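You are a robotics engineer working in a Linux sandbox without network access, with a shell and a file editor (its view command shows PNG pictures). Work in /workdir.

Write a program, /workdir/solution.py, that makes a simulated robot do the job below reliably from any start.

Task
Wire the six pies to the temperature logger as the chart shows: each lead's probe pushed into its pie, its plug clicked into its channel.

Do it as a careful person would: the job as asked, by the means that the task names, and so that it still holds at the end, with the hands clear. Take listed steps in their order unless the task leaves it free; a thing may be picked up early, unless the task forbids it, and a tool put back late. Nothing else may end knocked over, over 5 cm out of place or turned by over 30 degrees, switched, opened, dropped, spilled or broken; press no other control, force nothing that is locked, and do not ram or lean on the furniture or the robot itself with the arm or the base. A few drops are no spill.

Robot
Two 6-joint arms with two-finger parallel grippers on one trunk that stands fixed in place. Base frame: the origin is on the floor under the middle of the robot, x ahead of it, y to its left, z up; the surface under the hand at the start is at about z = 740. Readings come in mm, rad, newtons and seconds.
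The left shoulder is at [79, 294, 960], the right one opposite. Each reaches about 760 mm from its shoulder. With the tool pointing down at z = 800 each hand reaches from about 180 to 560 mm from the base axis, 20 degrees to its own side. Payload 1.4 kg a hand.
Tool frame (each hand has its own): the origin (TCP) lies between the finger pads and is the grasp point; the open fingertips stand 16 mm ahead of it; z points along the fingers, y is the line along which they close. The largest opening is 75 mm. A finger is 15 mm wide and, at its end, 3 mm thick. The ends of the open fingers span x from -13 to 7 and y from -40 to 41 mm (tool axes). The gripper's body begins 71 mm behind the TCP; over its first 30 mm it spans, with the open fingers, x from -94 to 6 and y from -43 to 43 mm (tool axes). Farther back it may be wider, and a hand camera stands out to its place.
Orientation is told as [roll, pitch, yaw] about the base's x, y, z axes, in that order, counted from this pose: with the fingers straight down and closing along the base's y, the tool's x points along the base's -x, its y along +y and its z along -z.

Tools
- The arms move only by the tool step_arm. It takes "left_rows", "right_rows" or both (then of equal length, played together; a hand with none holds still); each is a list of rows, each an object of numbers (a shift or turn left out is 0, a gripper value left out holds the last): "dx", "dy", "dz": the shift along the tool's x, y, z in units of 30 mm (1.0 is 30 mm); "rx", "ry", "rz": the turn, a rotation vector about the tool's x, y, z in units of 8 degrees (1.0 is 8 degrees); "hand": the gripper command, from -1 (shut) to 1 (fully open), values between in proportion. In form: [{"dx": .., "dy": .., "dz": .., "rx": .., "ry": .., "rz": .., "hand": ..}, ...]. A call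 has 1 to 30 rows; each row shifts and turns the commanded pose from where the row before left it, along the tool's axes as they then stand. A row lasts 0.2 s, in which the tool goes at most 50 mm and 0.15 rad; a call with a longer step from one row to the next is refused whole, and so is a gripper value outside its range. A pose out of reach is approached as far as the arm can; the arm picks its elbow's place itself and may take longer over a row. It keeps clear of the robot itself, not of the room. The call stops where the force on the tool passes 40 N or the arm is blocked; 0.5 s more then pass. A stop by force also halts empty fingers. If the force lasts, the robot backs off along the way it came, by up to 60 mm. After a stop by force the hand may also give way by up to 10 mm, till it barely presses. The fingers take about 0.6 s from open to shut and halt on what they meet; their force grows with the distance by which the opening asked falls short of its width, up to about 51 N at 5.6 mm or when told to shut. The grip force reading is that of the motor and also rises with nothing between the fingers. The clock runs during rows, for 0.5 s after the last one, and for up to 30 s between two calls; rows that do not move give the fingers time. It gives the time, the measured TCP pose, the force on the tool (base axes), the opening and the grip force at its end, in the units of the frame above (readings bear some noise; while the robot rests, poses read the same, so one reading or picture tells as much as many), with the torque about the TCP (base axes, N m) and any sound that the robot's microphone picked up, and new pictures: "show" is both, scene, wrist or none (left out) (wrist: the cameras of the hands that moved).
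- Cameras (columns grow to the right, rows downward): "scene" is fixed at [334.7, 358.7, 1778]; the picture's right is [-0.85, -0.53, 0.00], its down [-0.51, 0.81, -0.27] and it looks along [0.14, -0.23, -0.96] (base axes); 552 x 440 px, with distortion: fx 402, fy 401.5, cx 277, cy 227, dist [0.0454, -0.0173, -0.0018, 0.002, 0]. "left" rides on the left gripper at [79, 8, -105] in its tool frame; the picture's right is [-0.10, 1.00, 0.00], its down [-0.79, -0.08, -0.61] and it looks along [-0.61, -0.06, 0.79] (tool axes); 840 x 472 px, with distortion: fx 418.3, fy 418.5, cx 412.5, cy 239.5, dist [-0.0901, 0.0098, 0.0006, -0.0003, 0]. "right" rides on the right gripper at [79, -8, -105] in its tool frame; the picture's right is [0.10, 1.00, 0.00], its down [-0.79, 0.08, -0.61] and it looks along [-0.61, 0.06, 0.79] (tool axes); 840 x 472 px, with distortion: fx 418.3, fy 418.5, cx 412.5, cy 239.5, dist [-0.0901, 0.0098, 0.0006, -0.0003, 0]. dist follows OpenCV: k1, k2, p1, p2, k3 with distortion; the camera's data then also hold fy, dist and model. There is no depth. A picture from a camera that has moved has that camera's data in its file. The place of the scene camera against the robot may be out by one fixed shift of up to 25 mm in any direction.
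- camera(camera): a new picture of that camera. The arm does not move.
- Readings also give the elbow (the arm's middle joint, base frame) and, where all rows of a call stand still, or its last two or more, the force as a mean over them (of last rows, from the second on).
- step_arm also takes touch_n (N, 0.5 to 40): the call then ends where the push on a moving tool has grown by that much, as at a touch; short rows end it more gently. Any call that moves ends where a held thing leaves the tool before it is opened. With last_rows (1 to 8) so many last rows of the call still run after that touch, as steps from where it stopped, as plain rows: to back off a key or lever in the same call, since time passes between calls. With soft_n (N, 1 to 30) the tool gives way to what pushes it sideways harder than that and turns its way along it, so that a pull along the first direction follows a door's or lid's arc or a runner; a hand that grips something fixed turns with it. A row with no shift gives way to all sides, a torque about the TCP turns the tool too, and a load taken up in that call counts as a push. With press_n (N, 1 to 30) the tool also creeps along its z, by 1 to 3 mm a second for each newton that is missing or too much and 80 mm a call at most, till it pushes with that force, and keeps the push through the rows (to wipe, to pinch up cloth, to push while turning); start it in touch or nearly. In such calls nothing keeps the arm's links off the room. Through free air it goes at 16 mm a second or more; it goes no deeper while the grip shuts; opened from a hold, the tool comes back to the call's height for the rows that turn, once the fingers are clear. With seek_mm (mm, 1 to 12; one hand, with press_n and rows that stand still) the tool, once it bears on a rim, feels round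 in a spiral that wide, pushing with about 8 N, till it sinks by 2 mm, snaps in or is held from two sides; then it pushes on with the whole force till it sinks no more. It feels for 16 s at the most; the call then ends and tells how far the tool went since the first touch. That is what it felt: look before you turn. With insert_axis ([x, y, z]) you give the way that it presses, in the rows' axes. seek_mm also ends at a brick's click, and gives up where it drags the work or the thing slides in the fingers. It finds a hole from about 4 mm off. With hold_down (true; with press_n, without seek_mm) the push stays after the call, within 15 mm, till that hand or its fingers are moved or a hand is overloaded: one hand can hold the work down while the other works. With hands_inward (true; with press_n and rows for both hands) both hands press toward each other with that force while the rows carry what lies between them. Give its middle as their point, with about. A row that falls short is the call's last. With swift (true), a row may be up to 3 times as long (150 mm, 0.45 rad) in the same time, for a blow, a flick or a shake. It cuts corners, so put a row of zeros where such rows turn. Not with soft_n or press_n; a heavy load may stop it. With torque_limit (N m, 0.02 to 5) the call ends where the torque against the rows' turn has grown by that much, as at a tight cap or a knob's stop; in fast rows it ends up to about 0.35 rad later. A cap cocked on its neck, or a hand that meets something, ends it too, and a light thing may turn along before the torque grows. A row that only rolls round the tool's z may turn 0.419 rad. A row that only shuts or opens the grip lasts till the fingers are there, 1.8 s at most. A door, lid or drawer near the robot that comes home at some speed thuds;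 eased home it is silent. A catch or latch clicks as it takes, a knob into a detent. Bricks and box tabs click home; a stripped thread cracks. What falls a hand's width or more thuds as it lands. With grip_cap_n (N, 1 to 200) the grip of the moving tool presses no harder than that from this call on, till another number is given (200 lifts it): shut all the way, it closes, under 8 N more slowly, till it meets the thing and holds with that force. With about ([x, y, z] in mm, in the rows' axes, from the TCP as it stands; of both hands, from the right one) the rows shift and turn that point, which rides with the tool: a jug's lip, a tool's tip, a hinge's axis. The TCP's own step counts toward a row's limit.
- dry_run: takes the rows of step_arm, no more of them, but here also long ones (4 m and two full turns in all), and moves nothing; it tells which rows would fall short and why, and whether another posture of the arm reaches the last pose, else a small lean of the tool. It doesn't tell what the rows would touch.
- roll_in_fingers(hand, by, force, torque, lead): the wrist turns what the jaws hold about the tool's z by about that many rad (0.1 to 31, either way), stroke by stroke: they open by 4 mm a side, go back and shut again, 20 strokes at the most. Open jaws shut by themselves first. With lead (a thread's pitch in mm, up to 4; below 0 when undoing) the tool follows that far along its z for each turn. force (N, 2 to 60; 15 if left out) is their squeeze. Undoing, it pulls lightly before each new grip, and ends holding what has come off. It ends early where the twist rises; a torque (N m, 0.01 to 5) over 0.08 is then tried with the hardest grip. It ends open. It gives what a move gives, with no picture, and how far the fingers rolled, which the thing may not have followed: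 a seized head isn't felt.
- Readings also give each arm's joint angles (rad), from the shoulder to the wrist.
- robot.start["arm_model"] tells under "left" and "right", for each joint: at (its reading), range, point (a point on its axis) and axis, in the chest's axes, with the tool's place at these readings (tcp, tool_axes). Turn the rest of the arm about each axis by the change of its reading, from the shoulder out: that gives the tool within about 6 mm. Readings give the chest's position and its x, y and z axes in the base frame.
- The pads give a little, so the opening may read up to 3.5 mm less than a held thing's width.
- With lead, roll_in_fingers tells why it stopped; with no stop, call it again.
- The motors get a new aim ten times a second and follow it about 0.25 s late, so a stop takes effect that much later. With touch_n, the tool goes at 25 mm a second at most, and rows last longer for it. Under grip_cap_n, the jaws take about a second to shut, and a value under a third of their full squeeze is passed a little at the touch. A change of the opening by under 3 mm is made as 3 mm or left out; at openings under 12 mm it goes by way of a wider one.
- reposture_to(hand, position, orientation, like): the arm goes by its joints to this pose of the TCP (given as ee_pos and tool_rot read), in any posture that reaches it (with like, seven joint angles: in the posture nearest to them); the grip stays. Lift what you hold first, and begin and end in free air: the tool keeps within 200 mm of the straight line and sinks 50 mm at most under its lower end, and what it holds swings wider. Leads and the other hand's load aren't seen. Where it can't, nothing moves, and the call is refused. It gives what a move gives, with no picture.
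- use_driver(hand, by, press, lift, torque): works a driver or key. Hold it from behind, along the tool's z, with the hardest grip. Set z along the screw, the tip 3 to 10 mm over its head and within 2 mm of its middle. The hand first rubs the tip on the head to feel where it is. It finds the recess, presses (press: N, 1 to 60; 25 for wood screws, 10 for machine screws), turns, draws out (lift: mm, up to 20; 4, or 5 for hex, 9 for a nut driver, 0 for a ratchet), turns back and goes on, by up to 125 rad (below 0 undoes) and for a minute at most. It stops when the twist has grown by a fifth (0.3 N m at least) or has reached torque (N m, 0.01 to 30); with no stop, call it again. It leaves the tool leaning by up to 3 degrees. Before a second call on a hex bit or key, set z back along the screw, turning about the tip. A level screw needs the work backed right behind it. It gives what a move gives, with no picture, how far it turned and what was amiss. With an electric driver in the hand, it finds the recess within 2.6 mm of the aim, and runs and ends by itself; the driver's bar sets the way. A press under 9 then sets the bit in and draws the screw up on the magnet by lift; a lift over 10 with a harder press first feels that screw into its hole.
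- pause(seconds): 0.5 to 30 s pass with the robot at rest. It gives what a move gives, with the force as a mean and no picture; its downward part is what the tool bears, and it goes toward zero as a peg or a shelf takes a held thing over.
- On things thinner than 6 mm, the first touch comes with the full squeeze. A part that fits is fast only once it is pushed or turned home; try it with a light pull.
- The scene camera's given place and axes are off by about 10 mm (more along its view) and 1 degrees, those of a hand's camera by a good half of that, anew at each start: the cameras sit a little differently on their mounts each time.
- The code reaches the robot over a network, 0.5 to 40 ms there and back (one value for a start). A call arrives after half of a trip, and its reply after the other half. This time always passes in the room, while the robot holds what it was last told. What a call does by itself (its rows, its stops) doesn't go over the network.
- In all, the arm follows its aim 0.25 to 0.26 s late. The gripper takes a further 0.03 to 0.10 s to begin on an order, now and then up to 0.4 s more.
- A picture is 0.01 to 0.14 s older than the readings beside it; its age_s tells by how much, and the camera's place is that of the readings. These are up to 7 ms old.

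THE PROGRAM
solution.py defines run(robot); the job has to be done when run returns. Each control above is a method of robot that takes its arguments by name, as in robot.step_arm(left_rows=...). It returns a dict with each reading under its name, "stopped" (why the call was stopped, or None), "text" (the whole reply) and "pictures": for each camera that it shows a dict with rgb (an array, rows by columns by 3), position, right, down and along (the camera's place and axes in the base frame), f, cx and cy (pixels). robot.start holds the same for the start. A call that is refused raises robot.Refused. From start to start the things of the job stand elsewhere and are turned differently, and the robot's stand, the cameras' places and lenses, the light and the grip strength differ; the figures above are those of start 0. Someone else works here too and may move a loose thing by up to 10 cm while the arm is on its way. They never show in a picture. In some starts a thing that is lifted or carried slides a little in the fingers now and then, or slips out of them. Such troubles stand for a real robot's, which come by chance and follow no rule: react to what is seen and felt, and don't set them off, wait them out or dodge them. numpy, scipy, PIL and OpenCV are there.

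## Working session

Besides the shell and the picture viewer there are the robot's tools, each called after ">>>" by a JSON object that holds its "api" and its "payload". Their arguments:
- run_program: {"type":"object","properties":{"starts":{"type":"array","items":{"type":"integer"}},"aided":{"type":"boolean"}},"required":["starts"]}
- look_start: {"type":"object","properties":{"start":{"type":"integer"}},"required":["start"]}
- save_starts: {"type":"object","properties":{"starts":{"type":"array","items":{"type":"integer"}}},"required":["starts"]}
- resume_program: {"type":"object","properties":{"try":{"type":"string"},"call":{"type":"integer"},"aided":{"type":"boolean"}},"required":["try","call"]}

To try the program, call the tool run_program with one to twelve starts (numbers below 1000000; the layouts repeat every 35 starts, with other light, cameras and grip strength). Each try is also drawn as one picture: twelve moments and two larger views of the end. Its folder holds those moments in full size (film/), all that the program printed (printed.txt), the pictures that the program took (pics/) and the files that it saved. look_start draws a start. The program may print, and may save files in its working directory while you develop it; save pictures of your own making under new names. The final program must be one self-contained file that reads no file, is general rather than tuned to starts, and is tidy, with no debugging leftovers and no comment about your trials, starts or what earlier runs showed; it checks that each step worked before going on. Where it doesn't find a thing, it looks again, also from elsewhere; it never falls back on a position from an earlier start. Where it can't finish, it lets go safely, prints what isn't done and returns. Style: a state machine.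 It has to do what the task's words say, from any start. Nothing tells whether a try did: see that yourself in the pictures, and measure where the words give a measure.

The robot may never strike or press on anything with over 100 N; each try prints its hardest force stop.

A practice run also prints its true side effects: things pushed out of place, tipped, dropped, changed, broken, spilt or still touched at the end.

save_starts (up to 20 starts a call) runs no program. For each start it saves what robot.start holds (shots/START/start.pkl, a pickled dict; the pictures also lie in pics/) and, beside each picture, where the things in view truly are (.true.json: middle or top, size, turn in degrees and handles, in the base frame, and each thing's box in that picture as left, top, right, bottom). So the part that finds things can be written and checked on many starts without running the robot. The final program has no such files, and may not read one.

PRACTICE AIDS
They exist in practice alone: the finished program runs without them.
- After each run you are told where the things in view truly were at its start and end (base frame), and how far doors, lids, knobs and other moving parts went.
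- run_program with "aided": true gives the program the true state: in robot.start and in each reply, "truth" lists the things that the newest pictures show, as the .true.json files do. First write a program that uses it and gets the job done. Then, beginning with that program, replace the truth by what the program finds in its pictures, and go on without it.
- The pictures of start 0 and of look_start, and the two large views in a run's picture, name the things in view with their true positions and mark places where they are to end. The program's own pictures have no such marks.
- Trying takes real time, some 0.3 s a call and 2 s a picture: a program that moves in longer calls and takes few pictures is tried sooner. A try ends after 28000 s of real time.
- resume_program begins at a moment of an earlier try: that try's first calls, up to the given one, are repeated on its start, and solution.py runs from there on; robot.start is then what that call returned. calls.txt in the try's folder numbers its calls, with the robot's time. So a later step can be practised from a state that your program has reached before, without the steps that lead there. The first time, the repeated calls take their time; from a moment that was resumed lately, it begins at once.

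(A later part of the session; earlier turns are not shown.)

```bash
cd /workdir && sed -n 1,100p dev/p2_arm.py && cat dev/p4_survey.py
```

```text
# ---------------------------------------------------------------- the arms

STIFFNESS = np.array([80.0, 80, 80, 12, 10, 10])                 # of the joints, N m/rad
STICKING = np.radians([.22, .33, .18, .25, .2, .25])              # how far each joint trails its aim
MOST_WOUND = .31                                                  # a joint much farther from its aim counts as blocked
# The controller keeps these spheres round the left hand (centre in its tool frame, radius) out of these boxes.
HAND_SPHERES = np.array([[76, 14, -132, 46], [-30, 20, -65, 75], [-30, -20, -65, 75], [-12, 49, -187, 28],
                         [-12, -49, -187, 28], [4, 38, -4, 34], [4, -38, -4, 34]], float)
FRAME_BOXES = np.array([[[-500, -420, 0], [142, 420, 845]], [[-500, 266, 0], [89, 334, 983]]], float)


class Trouble(Exception):
    """A step did not work."""


def room_from_frame(p, R, side):
    """How far a hand stays from the robot's own frame, with 200 mm counted like a radian of a joint's room."""
    mirror = [1, side, 1]
    centres = (p[..., None, :] + (HAND_SPHERES[:, :3] * mirror) @ inverse(R)) * mirror
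    gaps = np.minimum(*(box_distance(centres, *box) for box in FRAME_BOXES)) - HAND_SPHERES[:, 3]
    return (gaps.min(-1) - 4) / 200


class Arm:
    """One arm. Poses (p, R) are true ones; read and commanded poses are in the motors' terms."""

    def __init__(self, rig, name):
        start = rig.robot.start
        self.rig, self.name = rig, name
        self.side = 1 if name == "left" else -1
        self.kin = Kinematics(start["arm_model"][name], np.array(start["chest position"]))
        self.base = self.kin.points[0]
        self.errors = Errors(Errors.MEAN.copy())
        self.direction = np.zeros(6)
        self.turning_point = None
        self.sag = np.zeros(6)
        self.read(start)
        self.commanded, self.in_step = self.read_pose, True     # in_step: whether the commanded pose is known exactly
        camera = View(start["pictures"][name])
        p, R = self.read_pose
        self.mount = (camera.pos - p) @ R, R.T @ camera.R
        self.wood = wood_colour(camera.rgb)
        self.fingertips = []          # (point in the tool frame, pixel)
        self.sightings = []           # views in which holes were measured

    def read(self, reply):
        name = self.name
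        self.q = np.array(reply[name + "_joint angles"])[self.kin.used]
        R = Rotation.from_euler("xyz", reply[name + "_tool_rot"]).as_matrix() @ FINGERS_DOWN
        self.read_pose = np.array(reply[name + "_ee_pos"], float), R
        self.force = np.array(reply[name + "_force"], float)
        self.torque = np.array(reply[name + "_ft_torque"], float)
        self.width, self.squeeze = reply[name + "_width"], reply[name + "_gripper_force"]
        if self.turning_point is None:
            self.turning_point = self.q
        travel = self.q - self.turning_point
        self.direction = np.clip(self.direction + np.where(np.abs(travel) > .004, travel / .006, 0), -1, 1)
        self.turning_point = np.where(np.abs(travel) > .004, self.q, self.turning_point)

    @property
    def pose(self):
        return self.errors.correct(Posture(self.kin, self.q, self.direction), *self.read_pose)

    @property
    def camera_mount(self):
        """The camera's true place and axes in the tool frame."""
        return self.errors.mounted(*self.mount)

    def reading_for(self, p, R):
        """Pose to command, joint angles and room to the limits for true poses."""
        aim_p, aim_R, q = np.asarray(p, float), R, self.q
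        for _ in range(3):
            q, _ = self.kin.solve(aim_p, aim_R, q)
            direction = np.clip(self.direction + (q - self.q) / .006, -1, 1)
            true_p, true_R = self.errors.correct(Posture(self.kin, q, direction), aim_p, aim_R)
            aim_p, aim_R = aim_p + p - true_p, R @ inverse(true_R) @ aim_R
        q, room = self.kin.solve(aim_p, aim_R, q)
        return aim_p, aim_R, q, np.minimum(room, room_from_frame(aim_p, aim_R, self.side))

    def room(self, p, R):
        return self.reading_for(p, R)[3]

    def accepts(self, poses):
        """Whether the controller would take the tool through some poses to command."""
        commanded = self.commanded
        rows = self.rows(poses)
        self.commanded = commanded
        return "fall short" not in self.rig.robot.dry_run(**{self.name + "_rows": rows})["text"]

    def reaches(self, *poses):
        return self.accepts([self.reading_for(*pose)[:2] for pose in poses])

    def path(self, waypoints, step=44.0):
        """Poses to command, a row apart, through true waypoints: straight, or by the joints where they must."""
        poses, (p0, R0), q0 = [], self.commanded, self.q
        for p, R in waypoints:
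            p1, R1, q1, room = self.reading_for(p, R)
            if room < 0:


# ---------------------------------------------------------------- survey

def home_pose(arm):
    return np.array([270.0, arm.side * 350, 950]), leaning(0, 0)


def go_home(rig, *arms):
    rig.drive({arm: arm.path([home_pose(arm)]) for arm in arms or rig.arms})
    for arm in arms or rig.arms:
        if not arm.in_step:
            arm.get_in_step()


def nearest_in_reach(arm, p, R, toward):
    """The first pose with some room to the joints' limits on the way from (p, R) to another pose."""
    share = np.linspace(0, 1, 11)[:, None]
    ps, Rs = p + share * (toward[0] - p), R @ rot(share * rotvec(R.T @ toward[1]))
    good = arm.room(ps, Rs) > .04
    k = np.argmax(good) if good.any() else -1
    return ps[k], Rs[k]


def viewpoint(arm, target, distance, yaw, tilt, ahead=0.0, outward=0.0):
    """A pose near the one whose camera sees target from this far, some degrees above its fingertips.

    The hand may also lean outward, to its own side of the robot."""
    R = rot([-arm.side * np.radians(outward), 0, 0]) @ leaning(yaw, tilt)
    camera = arm.mount[0]
    sight = about_y(ahead) @ unit(FINGERTIP * [1, 0, 1] - camera)
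    p = target - R @ (camera + distance * sight)
    radial = heading(target - arm.base)
    easy = arm.base * [1, 1, 0] + about_z(radial) @ [340, 0, min(p[2], 930)]
    return nearest_in_reach(arm, p, R, (easy, leaning(radial, max(tilt, 15))))


def measure_hands(rig):
    """Find where each camera sits by its fingertips, seen against the table at several openings."""
    for shift, opening in ((0, 75), (25, 45), (50, 75), (-25, 45), (75, 60), (-50, 75), (100, 45)):
        arms = [arm for arm in rig.arms if len(arm.fingertips) < 7]
        if not arms:
            return
        poses = {arm: (home_pose(arm)[0] + [abs(shift) + 30, arm.side * shift, -30], leaning(0, 0)) for arm in arms}
        rig.drive({arm: arm.path([pose]) for arm, pose in poses.items()}, opening)
        for arm in arms:
            arm.measure_fingertips(arm.look())
    if min(len(arm.fingertips) for arm in rig.arms) < 3:
        raise Trouble("the fingertips are not seen")


def holes_from_here(arm, kind, middle, half, adjust=lambda view: None):
    """Places of the holes seen with the fingers open and shut, which hide different parts of the picture."""
    z = PIE_Z if kind == "pie" else SOCKET_Z
    found = []
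    for opening in (0, FULL_OPENING) if arm.width < 30 else (FULL_OPENING, 0):
        if abs(arm.width - opening) > 5:
            arm.stay(opening=opening)
        view = arm.look()
        adjust(view)
        pixels = find_holes(view, kind, middle, half)
        for point in view.on_plane(pixels, z) if len(pixels) else []:
            if all(norm(point - other) > 4 for other in found):
                found.append(point)
        yield np.reshape(found, (-1, 3))


def pattern_pose(model, found, middle, reach, tolerance):
    """(x, y, yaw) of a pattern of six holes if all of them are among those found."""
    pairs = match_pattern(model + np.r_[middle[:2], 0], found, reach, .45, tolerance)
    if len(pairs) < 6:
        return None
    points = found[[pairs[k] for k in range(6)]]
    centre = points.mean(0)
    factor = np.vdot(model @ [1, 1j, 0], (points - centre) @ [1, 1j, 0]) / np.sum(model ** 2)
    return np.r_[centre[:2], np.degrees(np.angle(factor))] if abs(abs(factor) - 1) < .17 else None


def find_tin(rig):
    for x, y in ((340, 30), (270, 30), (410, 30), (340, 120), (340, -60), (420, 120), (260, -60)):
        arm = rig.left if y > 0 else rig.right
        if abs(rig.other(arm).pose[0][1]) < 280:
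            go_home(rig, rig.other(arm))
        arm.move(viewpoint(arm, np.array([x, y, PIE_Z]), 320, 0, 0, ahead=3))
        for found in holes_from_here(arm, "pie", (350, 30), (220, 300)):
            rig.tin = pattern_pose(PIE_GRID, found, (350, 30), 300, 10)
            if rig.tin is not None:
                return arm
    raise Trouble("the tin is not found")


def find_logger(rig, arm):
    rig.logger = rig.tin + [150, 0, 0]
    guess = np.r_[rig.logger[:2], PIE_Z]

    def adjust(view):
        pixels = find_holes(view, "pie", rig.tin, (130, 160))
        if len(pixels) >= 4:
            pairs = match_pattern(rig.holes[:6], view.on_plane(pixels, PIE_Z), 38, .15, 7)
            if len(pairs) >= 4:
                rig.fit_view(view, rig.holes[list(pairs)], pixels[list(pairs.values())])

    for dy, yaw, distance, ahead in ((0, -10, 290, -5), (30, -25, 270, 0), (-30, 0, 260, 4), (0, -35, 240, 6)):
        arm.move(viewpoint(arm, guess + [0, dy, 0], distance, arm.side * yaw, 0, ahead))
        for found in holes_from_here(arm, "socket", guess, (100, 200), adjust):
            pose = pattern_pose(SOCKET_ROW, found, guess, 130, 3.5)
            if pose is not None:
                rig.logger = pose
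                return
    raise Trouble("the logger is not found")


def drop_odd_view(rig, arm):
    """Leave out a view that is at odds with the others, as when a joint's play happened to lie on the other side."""
    views = arm.sightings

    def strain_without(odd):
        arm.sightings = [view for view in views if view is not odd]
        rig.calibrate()
        return arm.errors.strain + 20 * (odd is not None)

    strain_without(min(views + [None], key=strain_without))
    H.log("odd view", len(views), len(arm.sightings), arm.errors.strain)  # dev


def calibrate_arm(rig, arm):
    """Look at tin and logger from postures like those of the work."""
    tin, logger = np.r_[rig.tin[:2], PIE_Z], np.r_[rig.logger[:2], SOCKET_Z]
    between = (2 * tin + logger) / 3
    radial = heading(between - arm.base)
    s = arm.side
    looks = [(between, 300, -s * 10, 0, 3), (between, 270, radial, 10, 5), (tin, 270, -s * 5, -12, 6),
             (tin, 260, radial - s * 40, 5, 8), (between + [0, s * 130, 0], 290, s * 10, 0, 0),
             (between, 270, -s * 85, 15, 8), (between, 280, radial - s * 25, 45, 16), (tin, 230, radial, 35, 10),
             (logger, 220, radial + s * 10, 35, 5), (between, 290, s * 15, 30, 12)]
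    for look in looks:
        arm.move(viewpoint(arm, *look), opening=0)
        view = arm.look()
        if len(rig.identify_holes(view, *((60, .18) if len(arm.sightings) < 2 else (25, .1)))) >= 4:
            arm.sightings.append(view)
            rig.calibrate()
            if len(arm.sightings) > 3 and arm.errors.strain > 35:
                drop_odd_view(rig, arm)
    H.log("calibrated", arm.name, len(arm.sightings), arm.errors.strain)  # dev
    if len(arm.sightings) < 5:
        raise Trouble("the %s camera does not see enough of the holes" % arm.name)


class Top:
    """The top of the tin or of the logger, with the look by which it is found again if it is moved."""

    STEP = 1.5
    # The kind of hole, the index of the first, their pattern, the height and the outline.
    SHAPES = {"tin": ("pie", 0, PIE_GRID, PIE_Z, (-96, 81, -128, 128)),
              "logger": ("socket", 6, SOCKET_ROW, SOCKET_Z, (-34, 62, -127, 127))}

    def __init__(self, rig, name, views):
        self.rig, self.name = rig, name
        self.pushed = 0.0                    # how far it has been pushed to the left to make room
        self.kind, self.first, self.pattern, self.z, self.outline = self.SHAPES[name]
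        detail, weight = np.moveaxis([self.patch(view, self.detail(view), self.pose, 0) for view in views], 1, 0)
        self.look = np.float32(detail.sum(0) / (weight.sum(0) + .5))

    @property
    def pose(self):
        return getattr(self.rig, self.name)

    def local(self, point):
        return (point - np.r_[self.pose[:2], 0]) @ about_z(self.pose[2])

    def distance(self, point):
        """How far from the outline a point is, seen from above; below 0 inside it."""
        return box_distance(self.local(point)[:2], np.array(self.outline[::2]), np.array(self.outline[1::2]))

    def detail(self, view):
        """The picture's brightness or, for the tin, warmth; and where the hand leaves it in view."""
        red, green, blue = cv2.split(np.log(view.rgb + np.float32(15)))
        return np.dstack([green if self.name == "logger" else red - blue, 1 - silhouette(view, own_hand(view))])

    def patch(self, view, detail, pose, margin):
        """The contrasts on the top as it would be at a pose, and their weights."""
        x0, x1, y0, y1 = self.outline + margin * np.array([-1, 1, -1, 1])
        values, seen = view.sample(placed(plane_grid(x0, x1, y0, y1, 0, self.STEP), pose, self.z), detail)
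        level, weight = values[..., 0], values[..., 1] * seen
        blur = lambda sigma: cv2.GaussianBlur(level * weight, (0, 0), sigma) / (cv2.GaussianBlur(weight, (0, 0), sigma) + 1e-3)
        return np.tanh(3 * (blur(1) - blur(7 if self.name == "logger" else 22))) * weight, weight

    def match(self, view, reach=114):
        """The pose at which the view shows the top best, and by how much that beats its present pose."""
        detail, turns, scores = self.detail(view), np.arange(-24, 25, 3), []
        overlap = lambda a, b: cv2.matchTemplate(a, b, cv2.TM_CCORR)
        for degrees in turns:
            new, weight = self.patch(view, detail, self.pose + [0, 0, degrees], reach)
            energy = overlap(new ** 2, np.ones_like(self.look)) * (overlap(weight, self.look ** 2) + .3 * np.sum(self.look ** 2))
            scores.append(overlap(new, self.look) / np.sqrt(np.maximum(energy, 1)))
        scores, middle = np.array(scores), int(reach / self.STEP)
        k, i, j = np.unravel_index(scores.argmax(), scores.shape)
        pose = self.pose + [0, 0, turns[k]]
        pose[:2] = placed(np.array([i - middle, j - middle, 0]) * self.STEP, pose, 0)[:2]
        here = scores[len(turns) // 2, middle - 1:middle + 2, middle - 1:middle + 2].max()
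        H.log("match", self.name, pose - self.pose, f"{scores.max():.2f} here {here:.2f}")  # dev
        return pose, scores.max(), scores.max() - here

    def holes_seen(self, view, pose, taken=False, within=10.5):
        """{index in the pattern: place} of the free holes, or the taken ones, that show near their places at a pose."""
        pixels = find_holes(view, self.kind, pose, (100, 130))
        if not len(pixels):
            return {}
        sought = [k for k in range(6) if (self.first + k in self.rig.standing) == taken]
        offsets = view.on_plane(pixels, self.z) - placed(self.pattern, pose, self.z)[sought, None]
        nearest = {k: row[norm(row).argmin()] for k, row in zip(sought, offsets) if norm(row).min() < within}
        return {k: placed(self.pattern[k], pose, self.z) + offset for k, offset in nearest.items()}

    def hole_near(self, view, index, place):
        """Where, level with a place at which it is expected, a view shows a hole or its neighbours put it; else None."""
        pixels = find_holes(view, self.kind, place, (25, 25))
        gaps = norm(np.cross(view.rays(pixels), place - view.pos)) if len(pixels) else np.array([np.inf])
        if gaps.min() < 5.5:
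            return view.on_plane(pixels[gaps.argmin()], place[2])
        seen = self.sight(view, index)
        return None if seen is None else view.on_plane(view.project(seen), place[2])

    def fitted(self, pose, seen):
        """The pose, corrected by holes that were seen."""
        indices, places = list(seen), np.reshape(list(seen.values()), (-1, 3))
        misfit = lambda x: np.r_[(placed(self.pattern[indices], pose + x, self.z) - places).ravel() / .5, x / [6, 6, 1.5]]
        return pose + least_squares(misfit, np.zeros(3), loss="soft_l1").x

    def track(self, view):
        """Take note if the view shows that the top has been moved; whether it shows the top at all."""
        pose, seen = self.pose, self.holes_seen(view, self.pose)
        if not {0, 5} <= set(seen):          # else it might have moved by just the holes' spacing
            found, score, gain = self.match(view)
            if score > .42 and gain > .22:
                pose, seen = found, self.holes_seen(view, found)
            elif not seen and score - gain < .3:
                return False
        pose = self.fitted(pose, seen)
        if norm(placed(self.pattern, pose, 0) - placed(self.pattern, self.pose, 0)).max() > 8:
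            H.log("MOVED", self.name, pose - self.pose, list(seen))  # dev
            setattr(self.rig, self.name, pose)
        return True

    def sight(self, view, index):
        """Where a hole is by this view's reckoning, even if only its neighbours show; None if they do not."""
        seen, k = self.holes_seen(view, self.pose), index - self.first
        holes = placed(self.pattern, self.pose, self.z)
        H.log("holes", index, {self.first + j: (place - holes[j])[:2].round(1).tolist() for j, place in seen.items()})  # dev
        while k in seen or len(seen) > 1:
            fitted, points, pixels = copy.copy(view), holes[list(seen)], view.project(list(seen.values()))
            if self.rig.fit_view(fitted, points, pixels, (2.5, .7)) < 1.5:
                return view.pos + view.R @ ((holes[k] - fitted.pos) @ fitted.R)
            del seen[max(seen, key=lambda j: norm(seen[j] - holes[j]))]
        return None


def look_over(rig):
    """Look at tin and logger from above, to find them again if they have been moved; the taken holes that are empty."""
    arm, empty = rig.left if rig.tin[1] > 0 else rig.right, set()
    for top in rig.tops:
        arm.move(viewpoint(arm, np.r_[top.pose[:2], top.z], 320, -10 * arm.side, 0, ahead=8), opening=0)
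        view = arm.look()
        top.track(view)
        empty |= {top.first + k for k in top.holes_seen(view, top.pose, taken=True, within=4)}
        H.draw(view, [], "over", sc=1)  # dev
    go_home(rig, arm)
    H.log("empty", empty)  # dev
    return empty


def survey(rig):
    """Find tin and logger, and calibrate both arms on them."""
    for arm in rig.arms:
        arm.sightings = []
    go_home(rig)
    measure_hands(rig)
    first = find_tin(rig)
    find_logger(rig, first)
    for arm in (first, rig.other(first)):
        calibrate_arm(rig, arm)
        go_home(rig, arm)
    if not rig.row_is_known():
        raise Trouble("the sockets are never seen all together")
    views = rig.left.sightings + rig.right.sightings
    rig.tops = Top(rig, "tin", views), Top(rig, "logger", views)
    for arm in rig.arms: arm.sightings = []  # dev
```

```bash
cd /workdir && cat dev/p5_pick.py dev/p6_pivot.py
```

```text
# ---------------------------------------------------------------- finding and picking up an end

GRIP = np.array([0, 0, 16 - BODY_RADIUS])        # where the axis of a held end passes between the pads
LIGHT_GRIP, FULL_GRIP = 3, 200
RELEASE_OPENING = 22
MOST_PUSHED = 36                                 # how far the tin or the logger may be slid to make room
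SEEMS_FARTHER = 2.0                              # by how much blur makes a held end look too far from the camera


def holding(arm):
    return 8.5 < arm.width < 13.5


def hand_points(width):
    """Points all over a gripper and its camera, in the tool frame."""
    parts = hand_parts(width) + [box_corners((58, -25, -130), (100, 25, -90))]
    share = np.linspace(0, .5, 4)[:, None, None, None]
    points = np.vstack([(share * part[:, None] + (1 - share) * part[None]).reshape(-1, 3) for part in parts])
    return points[np.unique(np.round(points / 4), axis=0, return_index=True)[1]]


def hand_clearance(rig, p, R, opening):
    return rig.clearance(p[..., None, :] + hand_points(opening) @ inverse(R)).min(-1)


def runs_underneath(rig, sight, end):
    """Whether the lead is seen to run straight from this end to the logger, on a course that goes well under it."""
    pose, low, high = rig.boxes()[2]
    back = BODY_LENGTH[end.kind] + np.arange(0, 190, 10)
    strand = (end.along(-back) - np.r_[pose[:2], 0]) @ about_z(pose[2])
    distance = box_distance(strand[:, :2], low[:2], high[:2])
    edge = back[np.argmax(distance < 12)]
    lead = sight.band(end, sight.own, -edge, 30 - edge, np.arange(-5, 6))
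    H.log("underneath", round(-distance.min()), len(lead) and lead.max(1).mean())  # dev
    return end.sure and distance.min() < -8 and len(lead) > 0 and lead.max(1).mean() > .7


def ends_in_view(rig, arm, colour, kinds, middle, half, thorough):
    """The ends in a patch; if thorough, also those that hang in a lead or lie hard by the tin or the logger."""
    furniture = [placed(box_corners(low, high), pose, 0) for pose, low, high in rig.boxes()]
    if thorough:
        tops = [corners[1::2] for corners in furniture[:3]]
        furniture[:3] = [.85 * top + .15 * top.mean(0) for top in tops]
    standing = [box_corners(hole - 12, hole + [12, 12, 55]) for hole in rig.holes[list(rig.standing)]]
    view = arm.look()
    sight = Sight(view, colour, furniture + standing + own_hand(view))
    ends = lying_ends(sight, kinds, middle, half, thorough)
    hooked = len(ends) > 1 and any(runs_underneath(rig, sight, end) for end in ends[:2])
    for end in ends:
        end.hooked = hooked
    H.log("ends", colour, *[f"| {e.kind} {e.middle} {heading(-e.axis):.0f} q{e.quality:.2f} s{e.score:.2f} l{e.lead:.2f} f{e.filled:.2f} {e.sure}" for e in ends])  # dev
    H.draw(view, ends, "ends", sc=1)  # dev
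    return ends


def close_viewpoint(rig, arm, end):
    """A pose from which an end is seen well, and is hidden neither by the tin's rim nor by the robot's frame."""
    yaw = np.clip((heading(end.axis) + 90) % 180 - 90, -60, 60)
    tilt = np.interp(end.middle[0], (250, 310), (-12, 0))
    outward = np.interp(min(top.distance(end.middle) for top in rig.tops), (-15, 30), (45, 0))
    return viewpoint(arm, end.middle, 280, yaw, tilt, 8, outward * np.cos(np.radians(yaw)) ** 2)


def seek(rig, arm, colour, kinds, hint):
    """Look the table over, beginning at hint, for an end of the first of the kinds that still lie on it."""
    places = [np.array([x, rig.tin[1] + arm.side * y, AXIS_Z]) for x, y in
              ((370, 220), (380, 340), (490, 270), (270, 280), (470, 420), (300, 420), (250, 180), (540, 180))]
    places.sort(key=lambda place: norm(place - hint) + 1e3 * (norm(place - hint) < 60))
    doubtful = []
    for count, place in enumerate([hint] + places[:2] + [hint] + places):
        arm.move(viewpoint(arm, place, 330, 0, np.interp(place[0], (270, 330), (-12, 0)), ahead=3), opening=FULL_OPENING)
        ends = ends_in_view(rig, arm, colour, kinds, place, (200, 250), count > 2)
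        for end in sorted(ends, key=lambda end: end.kind != kinds[0])[:2]:
            if end.kind == kinds[0] or not end.sure:
                arm.move(close_viewpoint(rig, arm, end))
                closer = ends_in_view(rig, arm, colour, kinds, end.middle, (75, 75), count > 2)
                for close in closer if closer and closer[0].score > .7 else [end]:
                    if close.kind == kinds[0] and close.score > .7:
                        alike = [other for other in doubtful if norm(other.tip - close.tip) < 12]
                        if close.sure and (close is not end or end.score > 1) or len(alike) > 1:
                            return close
                        doubtful.append(close)
    if not doubtful:
        raise Trouble("the %s %s is not found" % (colour, kinds[0]))
    return max(doubtful, key=lambda end: end.score + end.lead)


def grasp_pose(end, tilt, roll, height=0.0, aside=0.0):
    R = rot(np.multiply.outer(np.radians(roll), end.axis)) @ leaning(heading(-end.axis), tilt)
    return end.grip + R @ ([0, aside, -height] - GRIP), R


def grasps(rig, arm, end):
    """Tilts and rolls with which the hand may take a lying end, the best first, and its gaps from tin and logger."""
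    leans = np.array(list(itertools.product((0, 8, 16, 24, 32, -10), range(-28, 29, 7))), float)
    leans = leans[leans[:, 0] < angle_between(end.axis, UP) - 65]
    tilt, roll = leans.T
    room = np.minimum(*(arm.room(*grasp_pose(end, tilt, roll, height)) for height in (-8, 50)))
    gap = hand_clearance(rig, *grasp_pose(end, tilt, roll, -end.lifted), 22)
    cost = np.abs(roll) + .4 * np.abs(tilt) + 5 * np.maximum(0, 5 - gap) + 200 * np.maximum(0, .1 - room) + 1e3 * (room < .01)
    H.log("grasp plan", *[f"{leans[k]} gap {gap[k]:.0f} room {room[k]:.2f} cost {cost[k]:.0f}" for k in np.argsort(cost)[:1]])  # dev
    return [(leans[k], gap[k]) for k in np.argsort(cost)[:12] if cost[k] < 115]


def in_the_way(rig, arm, end):
    """The tin or logger whose side leaves the hand too little room at an end, if it may be pushed away from it."""
    top = min(rig.tops, key=lambda top: top.distance(end.grip))
    beside = top.distance(end.grip) < 40 and arm.side * top.local(end.grip)[1] > 90
    if beside and arm.side * top.pushed > 12 - MOST_PUSHED and all(gap < -2 for _, gap in grasps(rig, arm, end)):
        return top
    return None


def push_aside(arm, top, end):
    """Slide the tin or the logger a little away from an end at its side, with the flank of the shut fingers."""
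    distance = np.clip(35 - top.distance(end.grip), 20, MOST_PUSHED + min(arm.side * top.pushed, 0))
    forward, leftward, _ = about_z(top.pose[2]).T
    way, middle = -arm.side * leftward, np.mean(top.outline[:2])
    x = top.local(end.grip)[0] - middle
    edge = placed(np.array([middle + np.clip(x - 28 * np.sign(x), -25, 25), arm.side * top.outline[3], 0]), top.pose, TABLE_Z + 35)
    R = rot(-arm.side * np.radians(22) * forward) @ leaning(top.pose[2], 0)
    lowered = nearest_in_reach(arm, edge - 20 * way, R, (edge - 20 * way, R @ about_y(-35)))
    arm.move(nearest_in_reach(arm, lowered[0] + 110 * UP - 35 * way, lowered[1], lowered), opening=0)
    arm.move(lowered, step=22)
    arm.settle(*lowered, tolerance=1.5)
    p, R = arm.read_pose
    pushed = lambda: (arm.read_pose[0] - p) @ way - 14
    for force in np.arange(0, 15, 1.5):
        arm.press((p + min(14 + 4 * force, 14 + distance) * way, R), [force * way] * 3)
        H.log("push aside", force, f"{pushed():.1f} of {distance:.0f}", arm.read_pose[0] - p, arm.force)  # dev
        if pushed() > distance - 4:
            break
    top.pushed -= arm.side * max(pushed(), 12)
    setattr(arm.rig, top.name, top.pose + max(pushed(), 0) * way)
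    arm.press((p, R), np.zeros((2, 3)))


def refit(view, colour, end, spans, table=None):
    """A lying end as a new picture shows it, and that picture's Sight; table is its height, once it has been felt."""
    sight = Sight(view, colour, own_hand(view))
    lying = end.kind, view.on_plane(view.project(end.middle), (table or TABLE_Z) + BODY_RADIUS), heading(end.axis)
    place = level_end(*lying)
    found = sight.refine(place, sight.search(place, spans)[0], np.full(3, 9.0))
    was_pitched = end.axis[2] < 0
    if found.quality < .82 and (was_pitched or table is None):
        place = pitched_end(*lying, view.pos, max(18, angle_between(end.axis, UP) - 90))
        pitched = sight.refine(place, sight.search(place, spans + (2,))[0], np.full(4, 9.0))
        H.log(f"level q{found.quality:.2f} pitched {-pitched.axis[2] * 57:.0f} q{pitched.quality:.2f}")  # dev
        if pitched.axis[2] < -.12 and pitched.quality > found.quality + (.03 if was_pitched else .08):
            found = pitched
    H.log("refit", found.middle - end.middle, f"{heading(-found.axis):.1f} q{found.quality:.2f} seen{found.seen:.2f}")  # dev
    H.draw(view, [found], "refit", 100)  # dev
    if found.quality < .25:
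        raise Trouble("the %s %s has moved" % (colour, end.kind))
    return found, sight


def bare_beside(sight, end):
    """How far the table is bare on either side of the place where a lying end is gripped."""
    across, reaches = np.arange(7.5, 19), []
    for sign in (-1, 1):
        points = end.grip + np.arange(-5, 8)[:, None, None] * end.axis + sign * across[:, None] * np.cross(end.axis, UP)
        points[..., 2] = TABLE_Z + 3
        clutter = sight.view.sample(points, (1 - sight.bare) * sight.shown)[0].mean(0)
        reaches.append(across[np.argmax(np.r_[clutter[:-1] > .3, True])])
    return np.array(reaches)


def in_hand(view, colour, held, spans, spread, trust=0.0, known=None, least=.2):
    """The held end, in the tool frame, as its hand's camera shows it with at least some quality.

    Its size tells its distance only roughly, so that gets the given trust. For the rest the end
    keeps its expected distance or, if a known direction is given, its expected place along that."""
    view = in_tool_frame(view)
    sight, place = Sight(view, colour, own_hand(view)), near_held(held)
    found = sight.refine(place, sight.search(place, spans)[0], np.array(spread))
    H.draw(view, [found], "hand", 100)  # dev
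    if not holding(view) or found.quality < least:
        raise Trouble("the %s %s is not in the fingers" % (colour, held.kind))
    found.gain = found.quality - sight.quality(place(np.zeros((1, 5))))[0][0]
    ray = unit(found.tip - view.pos)
    known = ray if known is None else known
    farther = (found.grip - held.grip) @ known / (ray @ known)
    found.front = found.front - ray * ((1 - trust) * farther + trust * SEEMS_FARTHER)
    H.log("in hand", found.grip, f"swing {swing_of(found):.1f} skew {found.axis[1] * 57:.1f} farther {farther:.1f} q{found.quality:.2f} gain{found.gain:.2f} seen{found.seen:.2f} w{view.width} needle {sight.needle(found, 17, 30):.2f}")  # dev
    return found


def in_hand_again(view, colour, held):
    """The held end as it was known, unless a new picture shows clearly that it has slipped."""
    found = in_hand(view, colour, held, (4, 2, 1, 0, 1), (4, 2.5, 2, .7, 2), least=-1)
    H.log("slipped" if found.gain > .08 + max(held.quality - found.quality, 0) else "as before", found.tip - held.tip)  # dev
    return found if found.gain > .08 + max(held.quality - found.quality, 0) else held


def lower_to_table(arm, p, R, depths):
    """Go down along the fingers past a pose until they bear on the table; its height by the arm's reckoning."""
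    for depth in depths:
        if arm.nudge(p + depth * R[:, 2], R, free=depth < 0)["stopped"] or arm.force[2] > 22:
            raise Trouble("something is in the %s hand's way" % arm.name)
        if depth > 0 and arm.pose[0][2] - p[2] + depth > 2 and arm.force[2] > 1.5:
            break
    p, R = arm.pose
    return p[2] + np.min(np.vstack(hand_parts(arm.width)[:2]) @ R[2])


def approach(rig, arm, colour, end):
    """Bring the hand over a lying end; the end, the hand's lean, and how far the table is bare beside it."""
    reached = lambda lean: arm.reaches(*(grasp_pose(end, *lean, height) for height in (50, -12)))
    lean = next((lean for lean, _ in grasps(rig, arm, end) if reached(lean)), None)
    if lean is None:
        raise Trouble("the %s %s lies where the hand cannot take it" % (colour, end.kind))
    p, R = grasp_pose(end, *lean, 50)
    above = np.r_[p[:2], max(p[2], arm.pose[0][2] - 25)]
    arm.move(*(nearest_in_reach(arm, point, R, (p, R)) for point in (above, p + 14 * end.axis)), opening=34)
    end, sight = refit(arm.look(), colour, end, (8, 8, 2))
    return end, lean, bare_beside(sight, end)


def pick(arm, colour, end, lean, bare):
    """Take a lying end by the rear of its body, just off the table; the end in the tool frame."""
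    gaps = np.clip(bare - 5, 4.5, 11)
    gaps = np.maximum(gaps, np.minimum(bare - 5, 20 - gaps[::-1]))
    aside, slack = (gaps[1] - gaps[0]) / 2, np.clip(gaps.min() - 7, 1.5, 3)
    over = lambda height: grasp_pose(end, *lean, height, aside)
    H.log("landing", bare, gaps)  # dev
    arm.move(over(14), step=15, opening=max(gaps.sum(), 14))
    if arm.pose[0][2] > over(14)[0][2] + 12:
        raise Trouble("something is in the %s hand's way" % arm.name)
    end = refit(arm.look(), colour, end, (3, 3, 1))[0]
    arm.nudge(*over(9))
    depths = (-3, 3, 7, 11)
    for again in (True, True, False):
        table = lower_to_table(arm, *over(-end.lifted), depths)
        end = refit(arm.look(), colour, end, (4, 4, 1), table)[0]
        p, R = arm.pose
        miss = (end.grip - p) @ R - GRIP + [0, aside, 0]
        H.log("at table", miss, f"table {table:.1f} lifted {end.lifted:.1f}")  # dev
        if not again or end.lifted > 3 or abs(miss[0]) < 1.5 and abs(miss[1]) < slack + 1:
            break
        arm.nudge(*over(2 + max(miss[2], 0)), free=False)
        depths = (3, 7)
    if end.lifted > 3:
        arm.settle(*over(0), tolerance=1.2, rounds=2)
    p, R = arm.pose
    arm.stay(opening=0, grip_cap_n=FULL_GRIP)
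    H.log("gripped", arm.width)  # dev
    if not holding(arm):
        raise Trouble("the fingers did not close on the %s %s alone" % (colour, end.kind))
    axis = unit(end.axis @ R * [1, 0, 1])
    if arm.move(over(20), step=20, contact=True)["stopped"]:
        arm.move(over(20), step=20)
    return End(end.kind, (end.grip - p) @ R * [1, 0, 1] + GRIP_TO_FRONT[end.kind] * axis, axis)


def lift(arm, colour, held):
    """Raise the held end; the end in the tool frame, as the hand's camera then shows it."""
    p, R = arm.pose
    arm.move(nearest_in_reach(arm, np.r_[p[:2], TABLE_Z + 106], R, home_pose(arm)), step=20)
    return in_hand(arm.look(), colour, held, (6, 0, 1, 0, 1), (9, 2, 2, .5, 2), known=unit(np.cross(held.axis, [0, 1, 0])))


def set_down(rig, arm, held, near):
    """Lay the held end on open table near a place, letting it swing level about its tip in a light grip."""
    spots = near * [1, 1, 0] + np.array([[x, arm.side * y, TABLE_Z] for x in range(-60, 121, 30) for y in range(-60, 121, 30)])
    cost = norm(spots - near) + 4 * np.maximum(75 - rig.clearance(spots), 0) + 4 * np.maximum(rig.tin[0] - 30 - spots[:, 0], 0)
    spot = spots[cost.argmin()]
    tilts = np.clip(swing_of(held) - 90, -15, 0) + np.arange(0, 41, 10)
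    Rs = leaning(heading(spot - arm.base) / 2, tilts)
    k = np.argmax(np.minimum(arm.room(spot + 90 * UP, Rs), arm.room(spot, Rs)) > .04)
    R, level = Rs[k], swung(held, 90 + tilts[k])
    tip = spot + R @ (level.tip - level.grip)
    p = tip - R @ held.tip
    above = nearest_in_reach(arm, np.r_[p[:2], 900], R, home_pose(arm))
    arm.move(above, (np.r_[p[:2], max(p[2], TABLE_Z + 16) + 20], R))
    arm.stay(opening=0, grip_cap_n=LIGHT_GRIP)
    for share in np.linspace(0, 1, 6):
        end = swung(held, swing_of(held) + share * (swing_of(level) - swing_of(held)))
        p = tip - R @ end.tip
        arm.nudge(np.r_[p[:2], max(p[2], TABLE_Z + 16)], R, free=False)
        if arm.force[2] > 9:
            break
    arm.relax()
    arm.stay(2, opening=RELEASE_OPENING)
    arm.move((arm.pose[0] + 30 * UP, R), above, step=25)


# ---------------------------------------------------------------- swinging an end in the fingers
#
# An end is picked up crosswise to the fingers, but it goes in upright. The other hand's
# fingertip swings it in a light grip; its swing is the angle from the fingers to its pin.

PUSHING_EDGE = np.array([6.0, 0, 5])     # the point of the shut fingers that bears on the pin
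LEVER = 8.0                              # how far ahead of the body it bears
FACING = 50                              # the swing at which the pin lies flat on those fingers


def swing_of(held):
    return np.degrees(np.arctan2(held.axis[..., 0], held.axis[..., 2]))


def swung(held, swing):
    axis = about_y(swing) @ UP
    return End(held.kind, held.grip + GRIP_TO_FRONT[held.kind] * axis, axis)


def pusher_pose(holder, meeting, held, swing, lead=0.0, back=0.0):
    """Pose of the other hand whose fingers hold the pin at a swing; lead is added along its push."""
    push, along = about_y(FACING) @ [-1, 0, 0], np.array([0.0, holder.side, 0])
    R = np.c_[push, np.cross(along, push), along]
    contact = swung(held, swing).front + about_y(swing) @ [PIN_RADIUS[held.kind] - lead, 0, LEVER]
    return meeting[0] + meeting[1] @ (contact - R @ (PUSHING_EDGE + [0, 0, back])), meeting[1] @ R


def plan_meeting(rig, holder, held, tether):
    """A pose of the holding hand, beside the tin, at which both arms have room and the lead stays slack."""
    pusher, s = rig.other(holder), holder.side
    options = np.array(list(itertools.product((-10, -50, 30), (190, 160, 130, 90), (35, 45, 25), (20, 10, 30))), float)
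    dx, dy, yaw, tilt = options.T
    p = np.c_[rig.tin[0] + dx, rig.tin[1] + s * dy, np.full(len(dx), 935)]
    R = rot(np.radians(-20 * s) * about_z(-s * yaw)[..., 0]) @ leaning(-s * yaw, tilt)
    room = holder.room(p, R)
    for swing, lead, back in ((120, 0, 80), (120, 0, 0), (25, 20, 0)):
        room = np.minimum(room, pusher.room(*pusher_pose(holder, (p, R), held, swing, lead, back)))
    cost = np.abs(options - options[0]) @ [3e-4, 4e-4, 6e-4, 6e-4] - np.minimum(room, .2)
    if tether is not None:
        cost += .003 * np.maximum(norm(p - tether) - 290, 0)
    best = cost.argmin()
    H.log("meeting", options[best], f"room {room[best]:.2f}")  # dev
    return p[best], R[best]


class SideSight(Sight):
    """A Sight of a held end against the room. Its pin counts more, as a black body hardly shows on the dark floor."""

    def __init__(self, view, colour):
        super().__init__(view, colour, back=13)
        if colour == "black":
            self.layers[..., 3] = 1

    def quality(self, end):
        outline, seen = super().quality(end)
        pin, axis = PIN_LENGTH[end.kind], end.axis[:, None]
        points = end.front[:, None] + np.r_[np.linspace(2, pin - 3, 8), -4.5, -3, pin + 2, pin + 4][:, None] * axis
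        aside = 3 * unit(np.cross(points - self.view.pos, axis))
        left, middle, right = (self.view.sample(points + k * aside, self.logs)[0] for k in (-1, 0, 1))
        ridge = np.clip(np.sum((middle - left) * (middle - right), -1), 0, np.minimum(norm(middle - left), norm(middle - right)) ** 2)
        return .75 * outline + ridge / (ridge + .1) @ np.repeat([1, -1], [8, 4]) / 32, seen


def from_the_side(view, colour, held, shift, swings, about):
    """The held end in a view whose pose is given in the holder's tool frame.

    It is sought within shift of its place, and swung by between two angles about a point so far ahead of its grip."""
    sight, swinging = SideSight(view, colour), near_held(swung(held, swing_of(held) + np.mean(swings)))

    def place(x):
        end = swinging(x)
        return End(end.kind, end.front - about * (end.axis - held.axis), end.axis)

    for reach in (shift, 2 * shift):
        x, quality = sight.search(place, (reach, reach, 0, int(np.ptp(swings)) // 4 + 1, 0))
        if quality > .45:
            break
    return sight.refine(place, x, np.array([20, 20, .5, 50, .3]))


def watch(holder, colour, held, shift, swings, about=0.0):
    """The held end as the other hand's camera sees it."""
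    view = holder.rig.other(holder).look()
    p, R = holder.pose
    view.pos, view.R = (view.pos - p) @ R, R.T @ view.R
    found = from_the_side(view, colour, held, shift, swings, about)
    H.log("watch", found.grip, f"swing {swing_of(found):.1f} q{found.quality:.2f} seen{found.seen:.2f} w{holder.width}")  # dev
    H.draw(view, [found], "watch", 90, 1)  # dev
    if found.quality < .3 or not holding(holder):
        raise Trouble("the held %s %s is not seen from the side" % (colour, held.kind))
    return found


def loosen(arm):
    for _ in range(3):
        arm.stay(opening=0, grip_cap_n=LIGHT_GRIP)
        if arm.squeeze < 13:
            return
        arm.stay(2, opening=0, grip_cap_n=FULL_GRIP)
    raise Trouble("the grip does not loosen")


def meet(rig, holder, held, tether):
    """Bring the held end and the other hand's shut fingers near each other."""
    pusher = rig.other(holder)
    meeting = plan_meeting(rig, holder, held, tether)
    p, R = holder.pose
    raised = nearest_in_reach(holder, np.r_[p[:2], max(p[2], 890)], R, meeting)
    waiting = pusher_pose(holder, meeting, held, 120, back=130)
    rig.drive({holder: holder.path([raised, meeting], step=24),
               pusher: pusher.path([nearest_in_reach(pusher, *waiting, pusher_pose(holder, meeting, held, 120))])}, 0)


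def pivot(rig, holder, colour, held, least, wanted, most):
    """Swing the held end toward wanted, till it is under most; the end in the tool frame."""
    pusher, meeting = rig.other(holder), holder.pose
    swing = swing_of(held)
    pose = lambda end, swing, lead=0, back=0: pusher_pose(holder, meeting, end, swing, lead, back)
    pusher.move(pose(held, swing + 30, back=50), pose(held, swing + 30), step=25)
    seen = first = watch(holder, colour, held, 9, (-28, 14), about=GRIP_TO_FRONT[held.kind])
    swing, lead = swing_of(seen), 8.0
    for _ in range(3):
        pusher.nudge(*pose(first, swing + 8))
        loosen(holder)
        for _ in range(8):
            aim = max(wanted, swing - 35, least + .35 * (swing - least))
            pusher.nudge(*pose(first, aim, lead), free=False)
            seen = watch(holder, colour, seen, 5, (aim - swing - 25, 10))
            swing = swing_of(seen)
            lever = ((pusher.pose[0] + pusher.pose[1] @ PUSHING_EDGE - holder.pose[0]) @ holder.pose[1] - seen.front) @ seen.axis  # dev
            H.log(f"aim {aim:.0f} lead {lead:.1f} lever {lever:.1f} slid", seen.grip - first.grip, pusher.force, holder.squeeze)  # dev
            if swing < min(wanted + 5, most):
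                break
            lead = min(lead + np.clip(.6 * np.radians(swing - aim) * GRIP_TO_FRONT[held.kind], -7, 6), 26)
        holder.stay(opening=0, grip_cap_n=FULL_GRIP)
        pusher.nudge(*pose(first, swing + 25), free=False)
        seen = watch(holder, colour, seen, 5, (-12, 16))
        swing = swing_of(seen)
        if swing < most + 1.5:
            break
    slid = (seen.grip - first.grip) * [1, 0, .5]
    return swung(End(held.kind, held.front + slid, held.axis), swing)


def part(rig, holder):
    """Take the other hand away from the held end and home."""
    pusher = rig.other(holder)
    p, R = pusher.pose
    pusher.move(nearest_in_reach(pusher, p - 70 * R[:, 2] + 15 * UP, R, home_pose(pusher)), home_pose(pusher))
```

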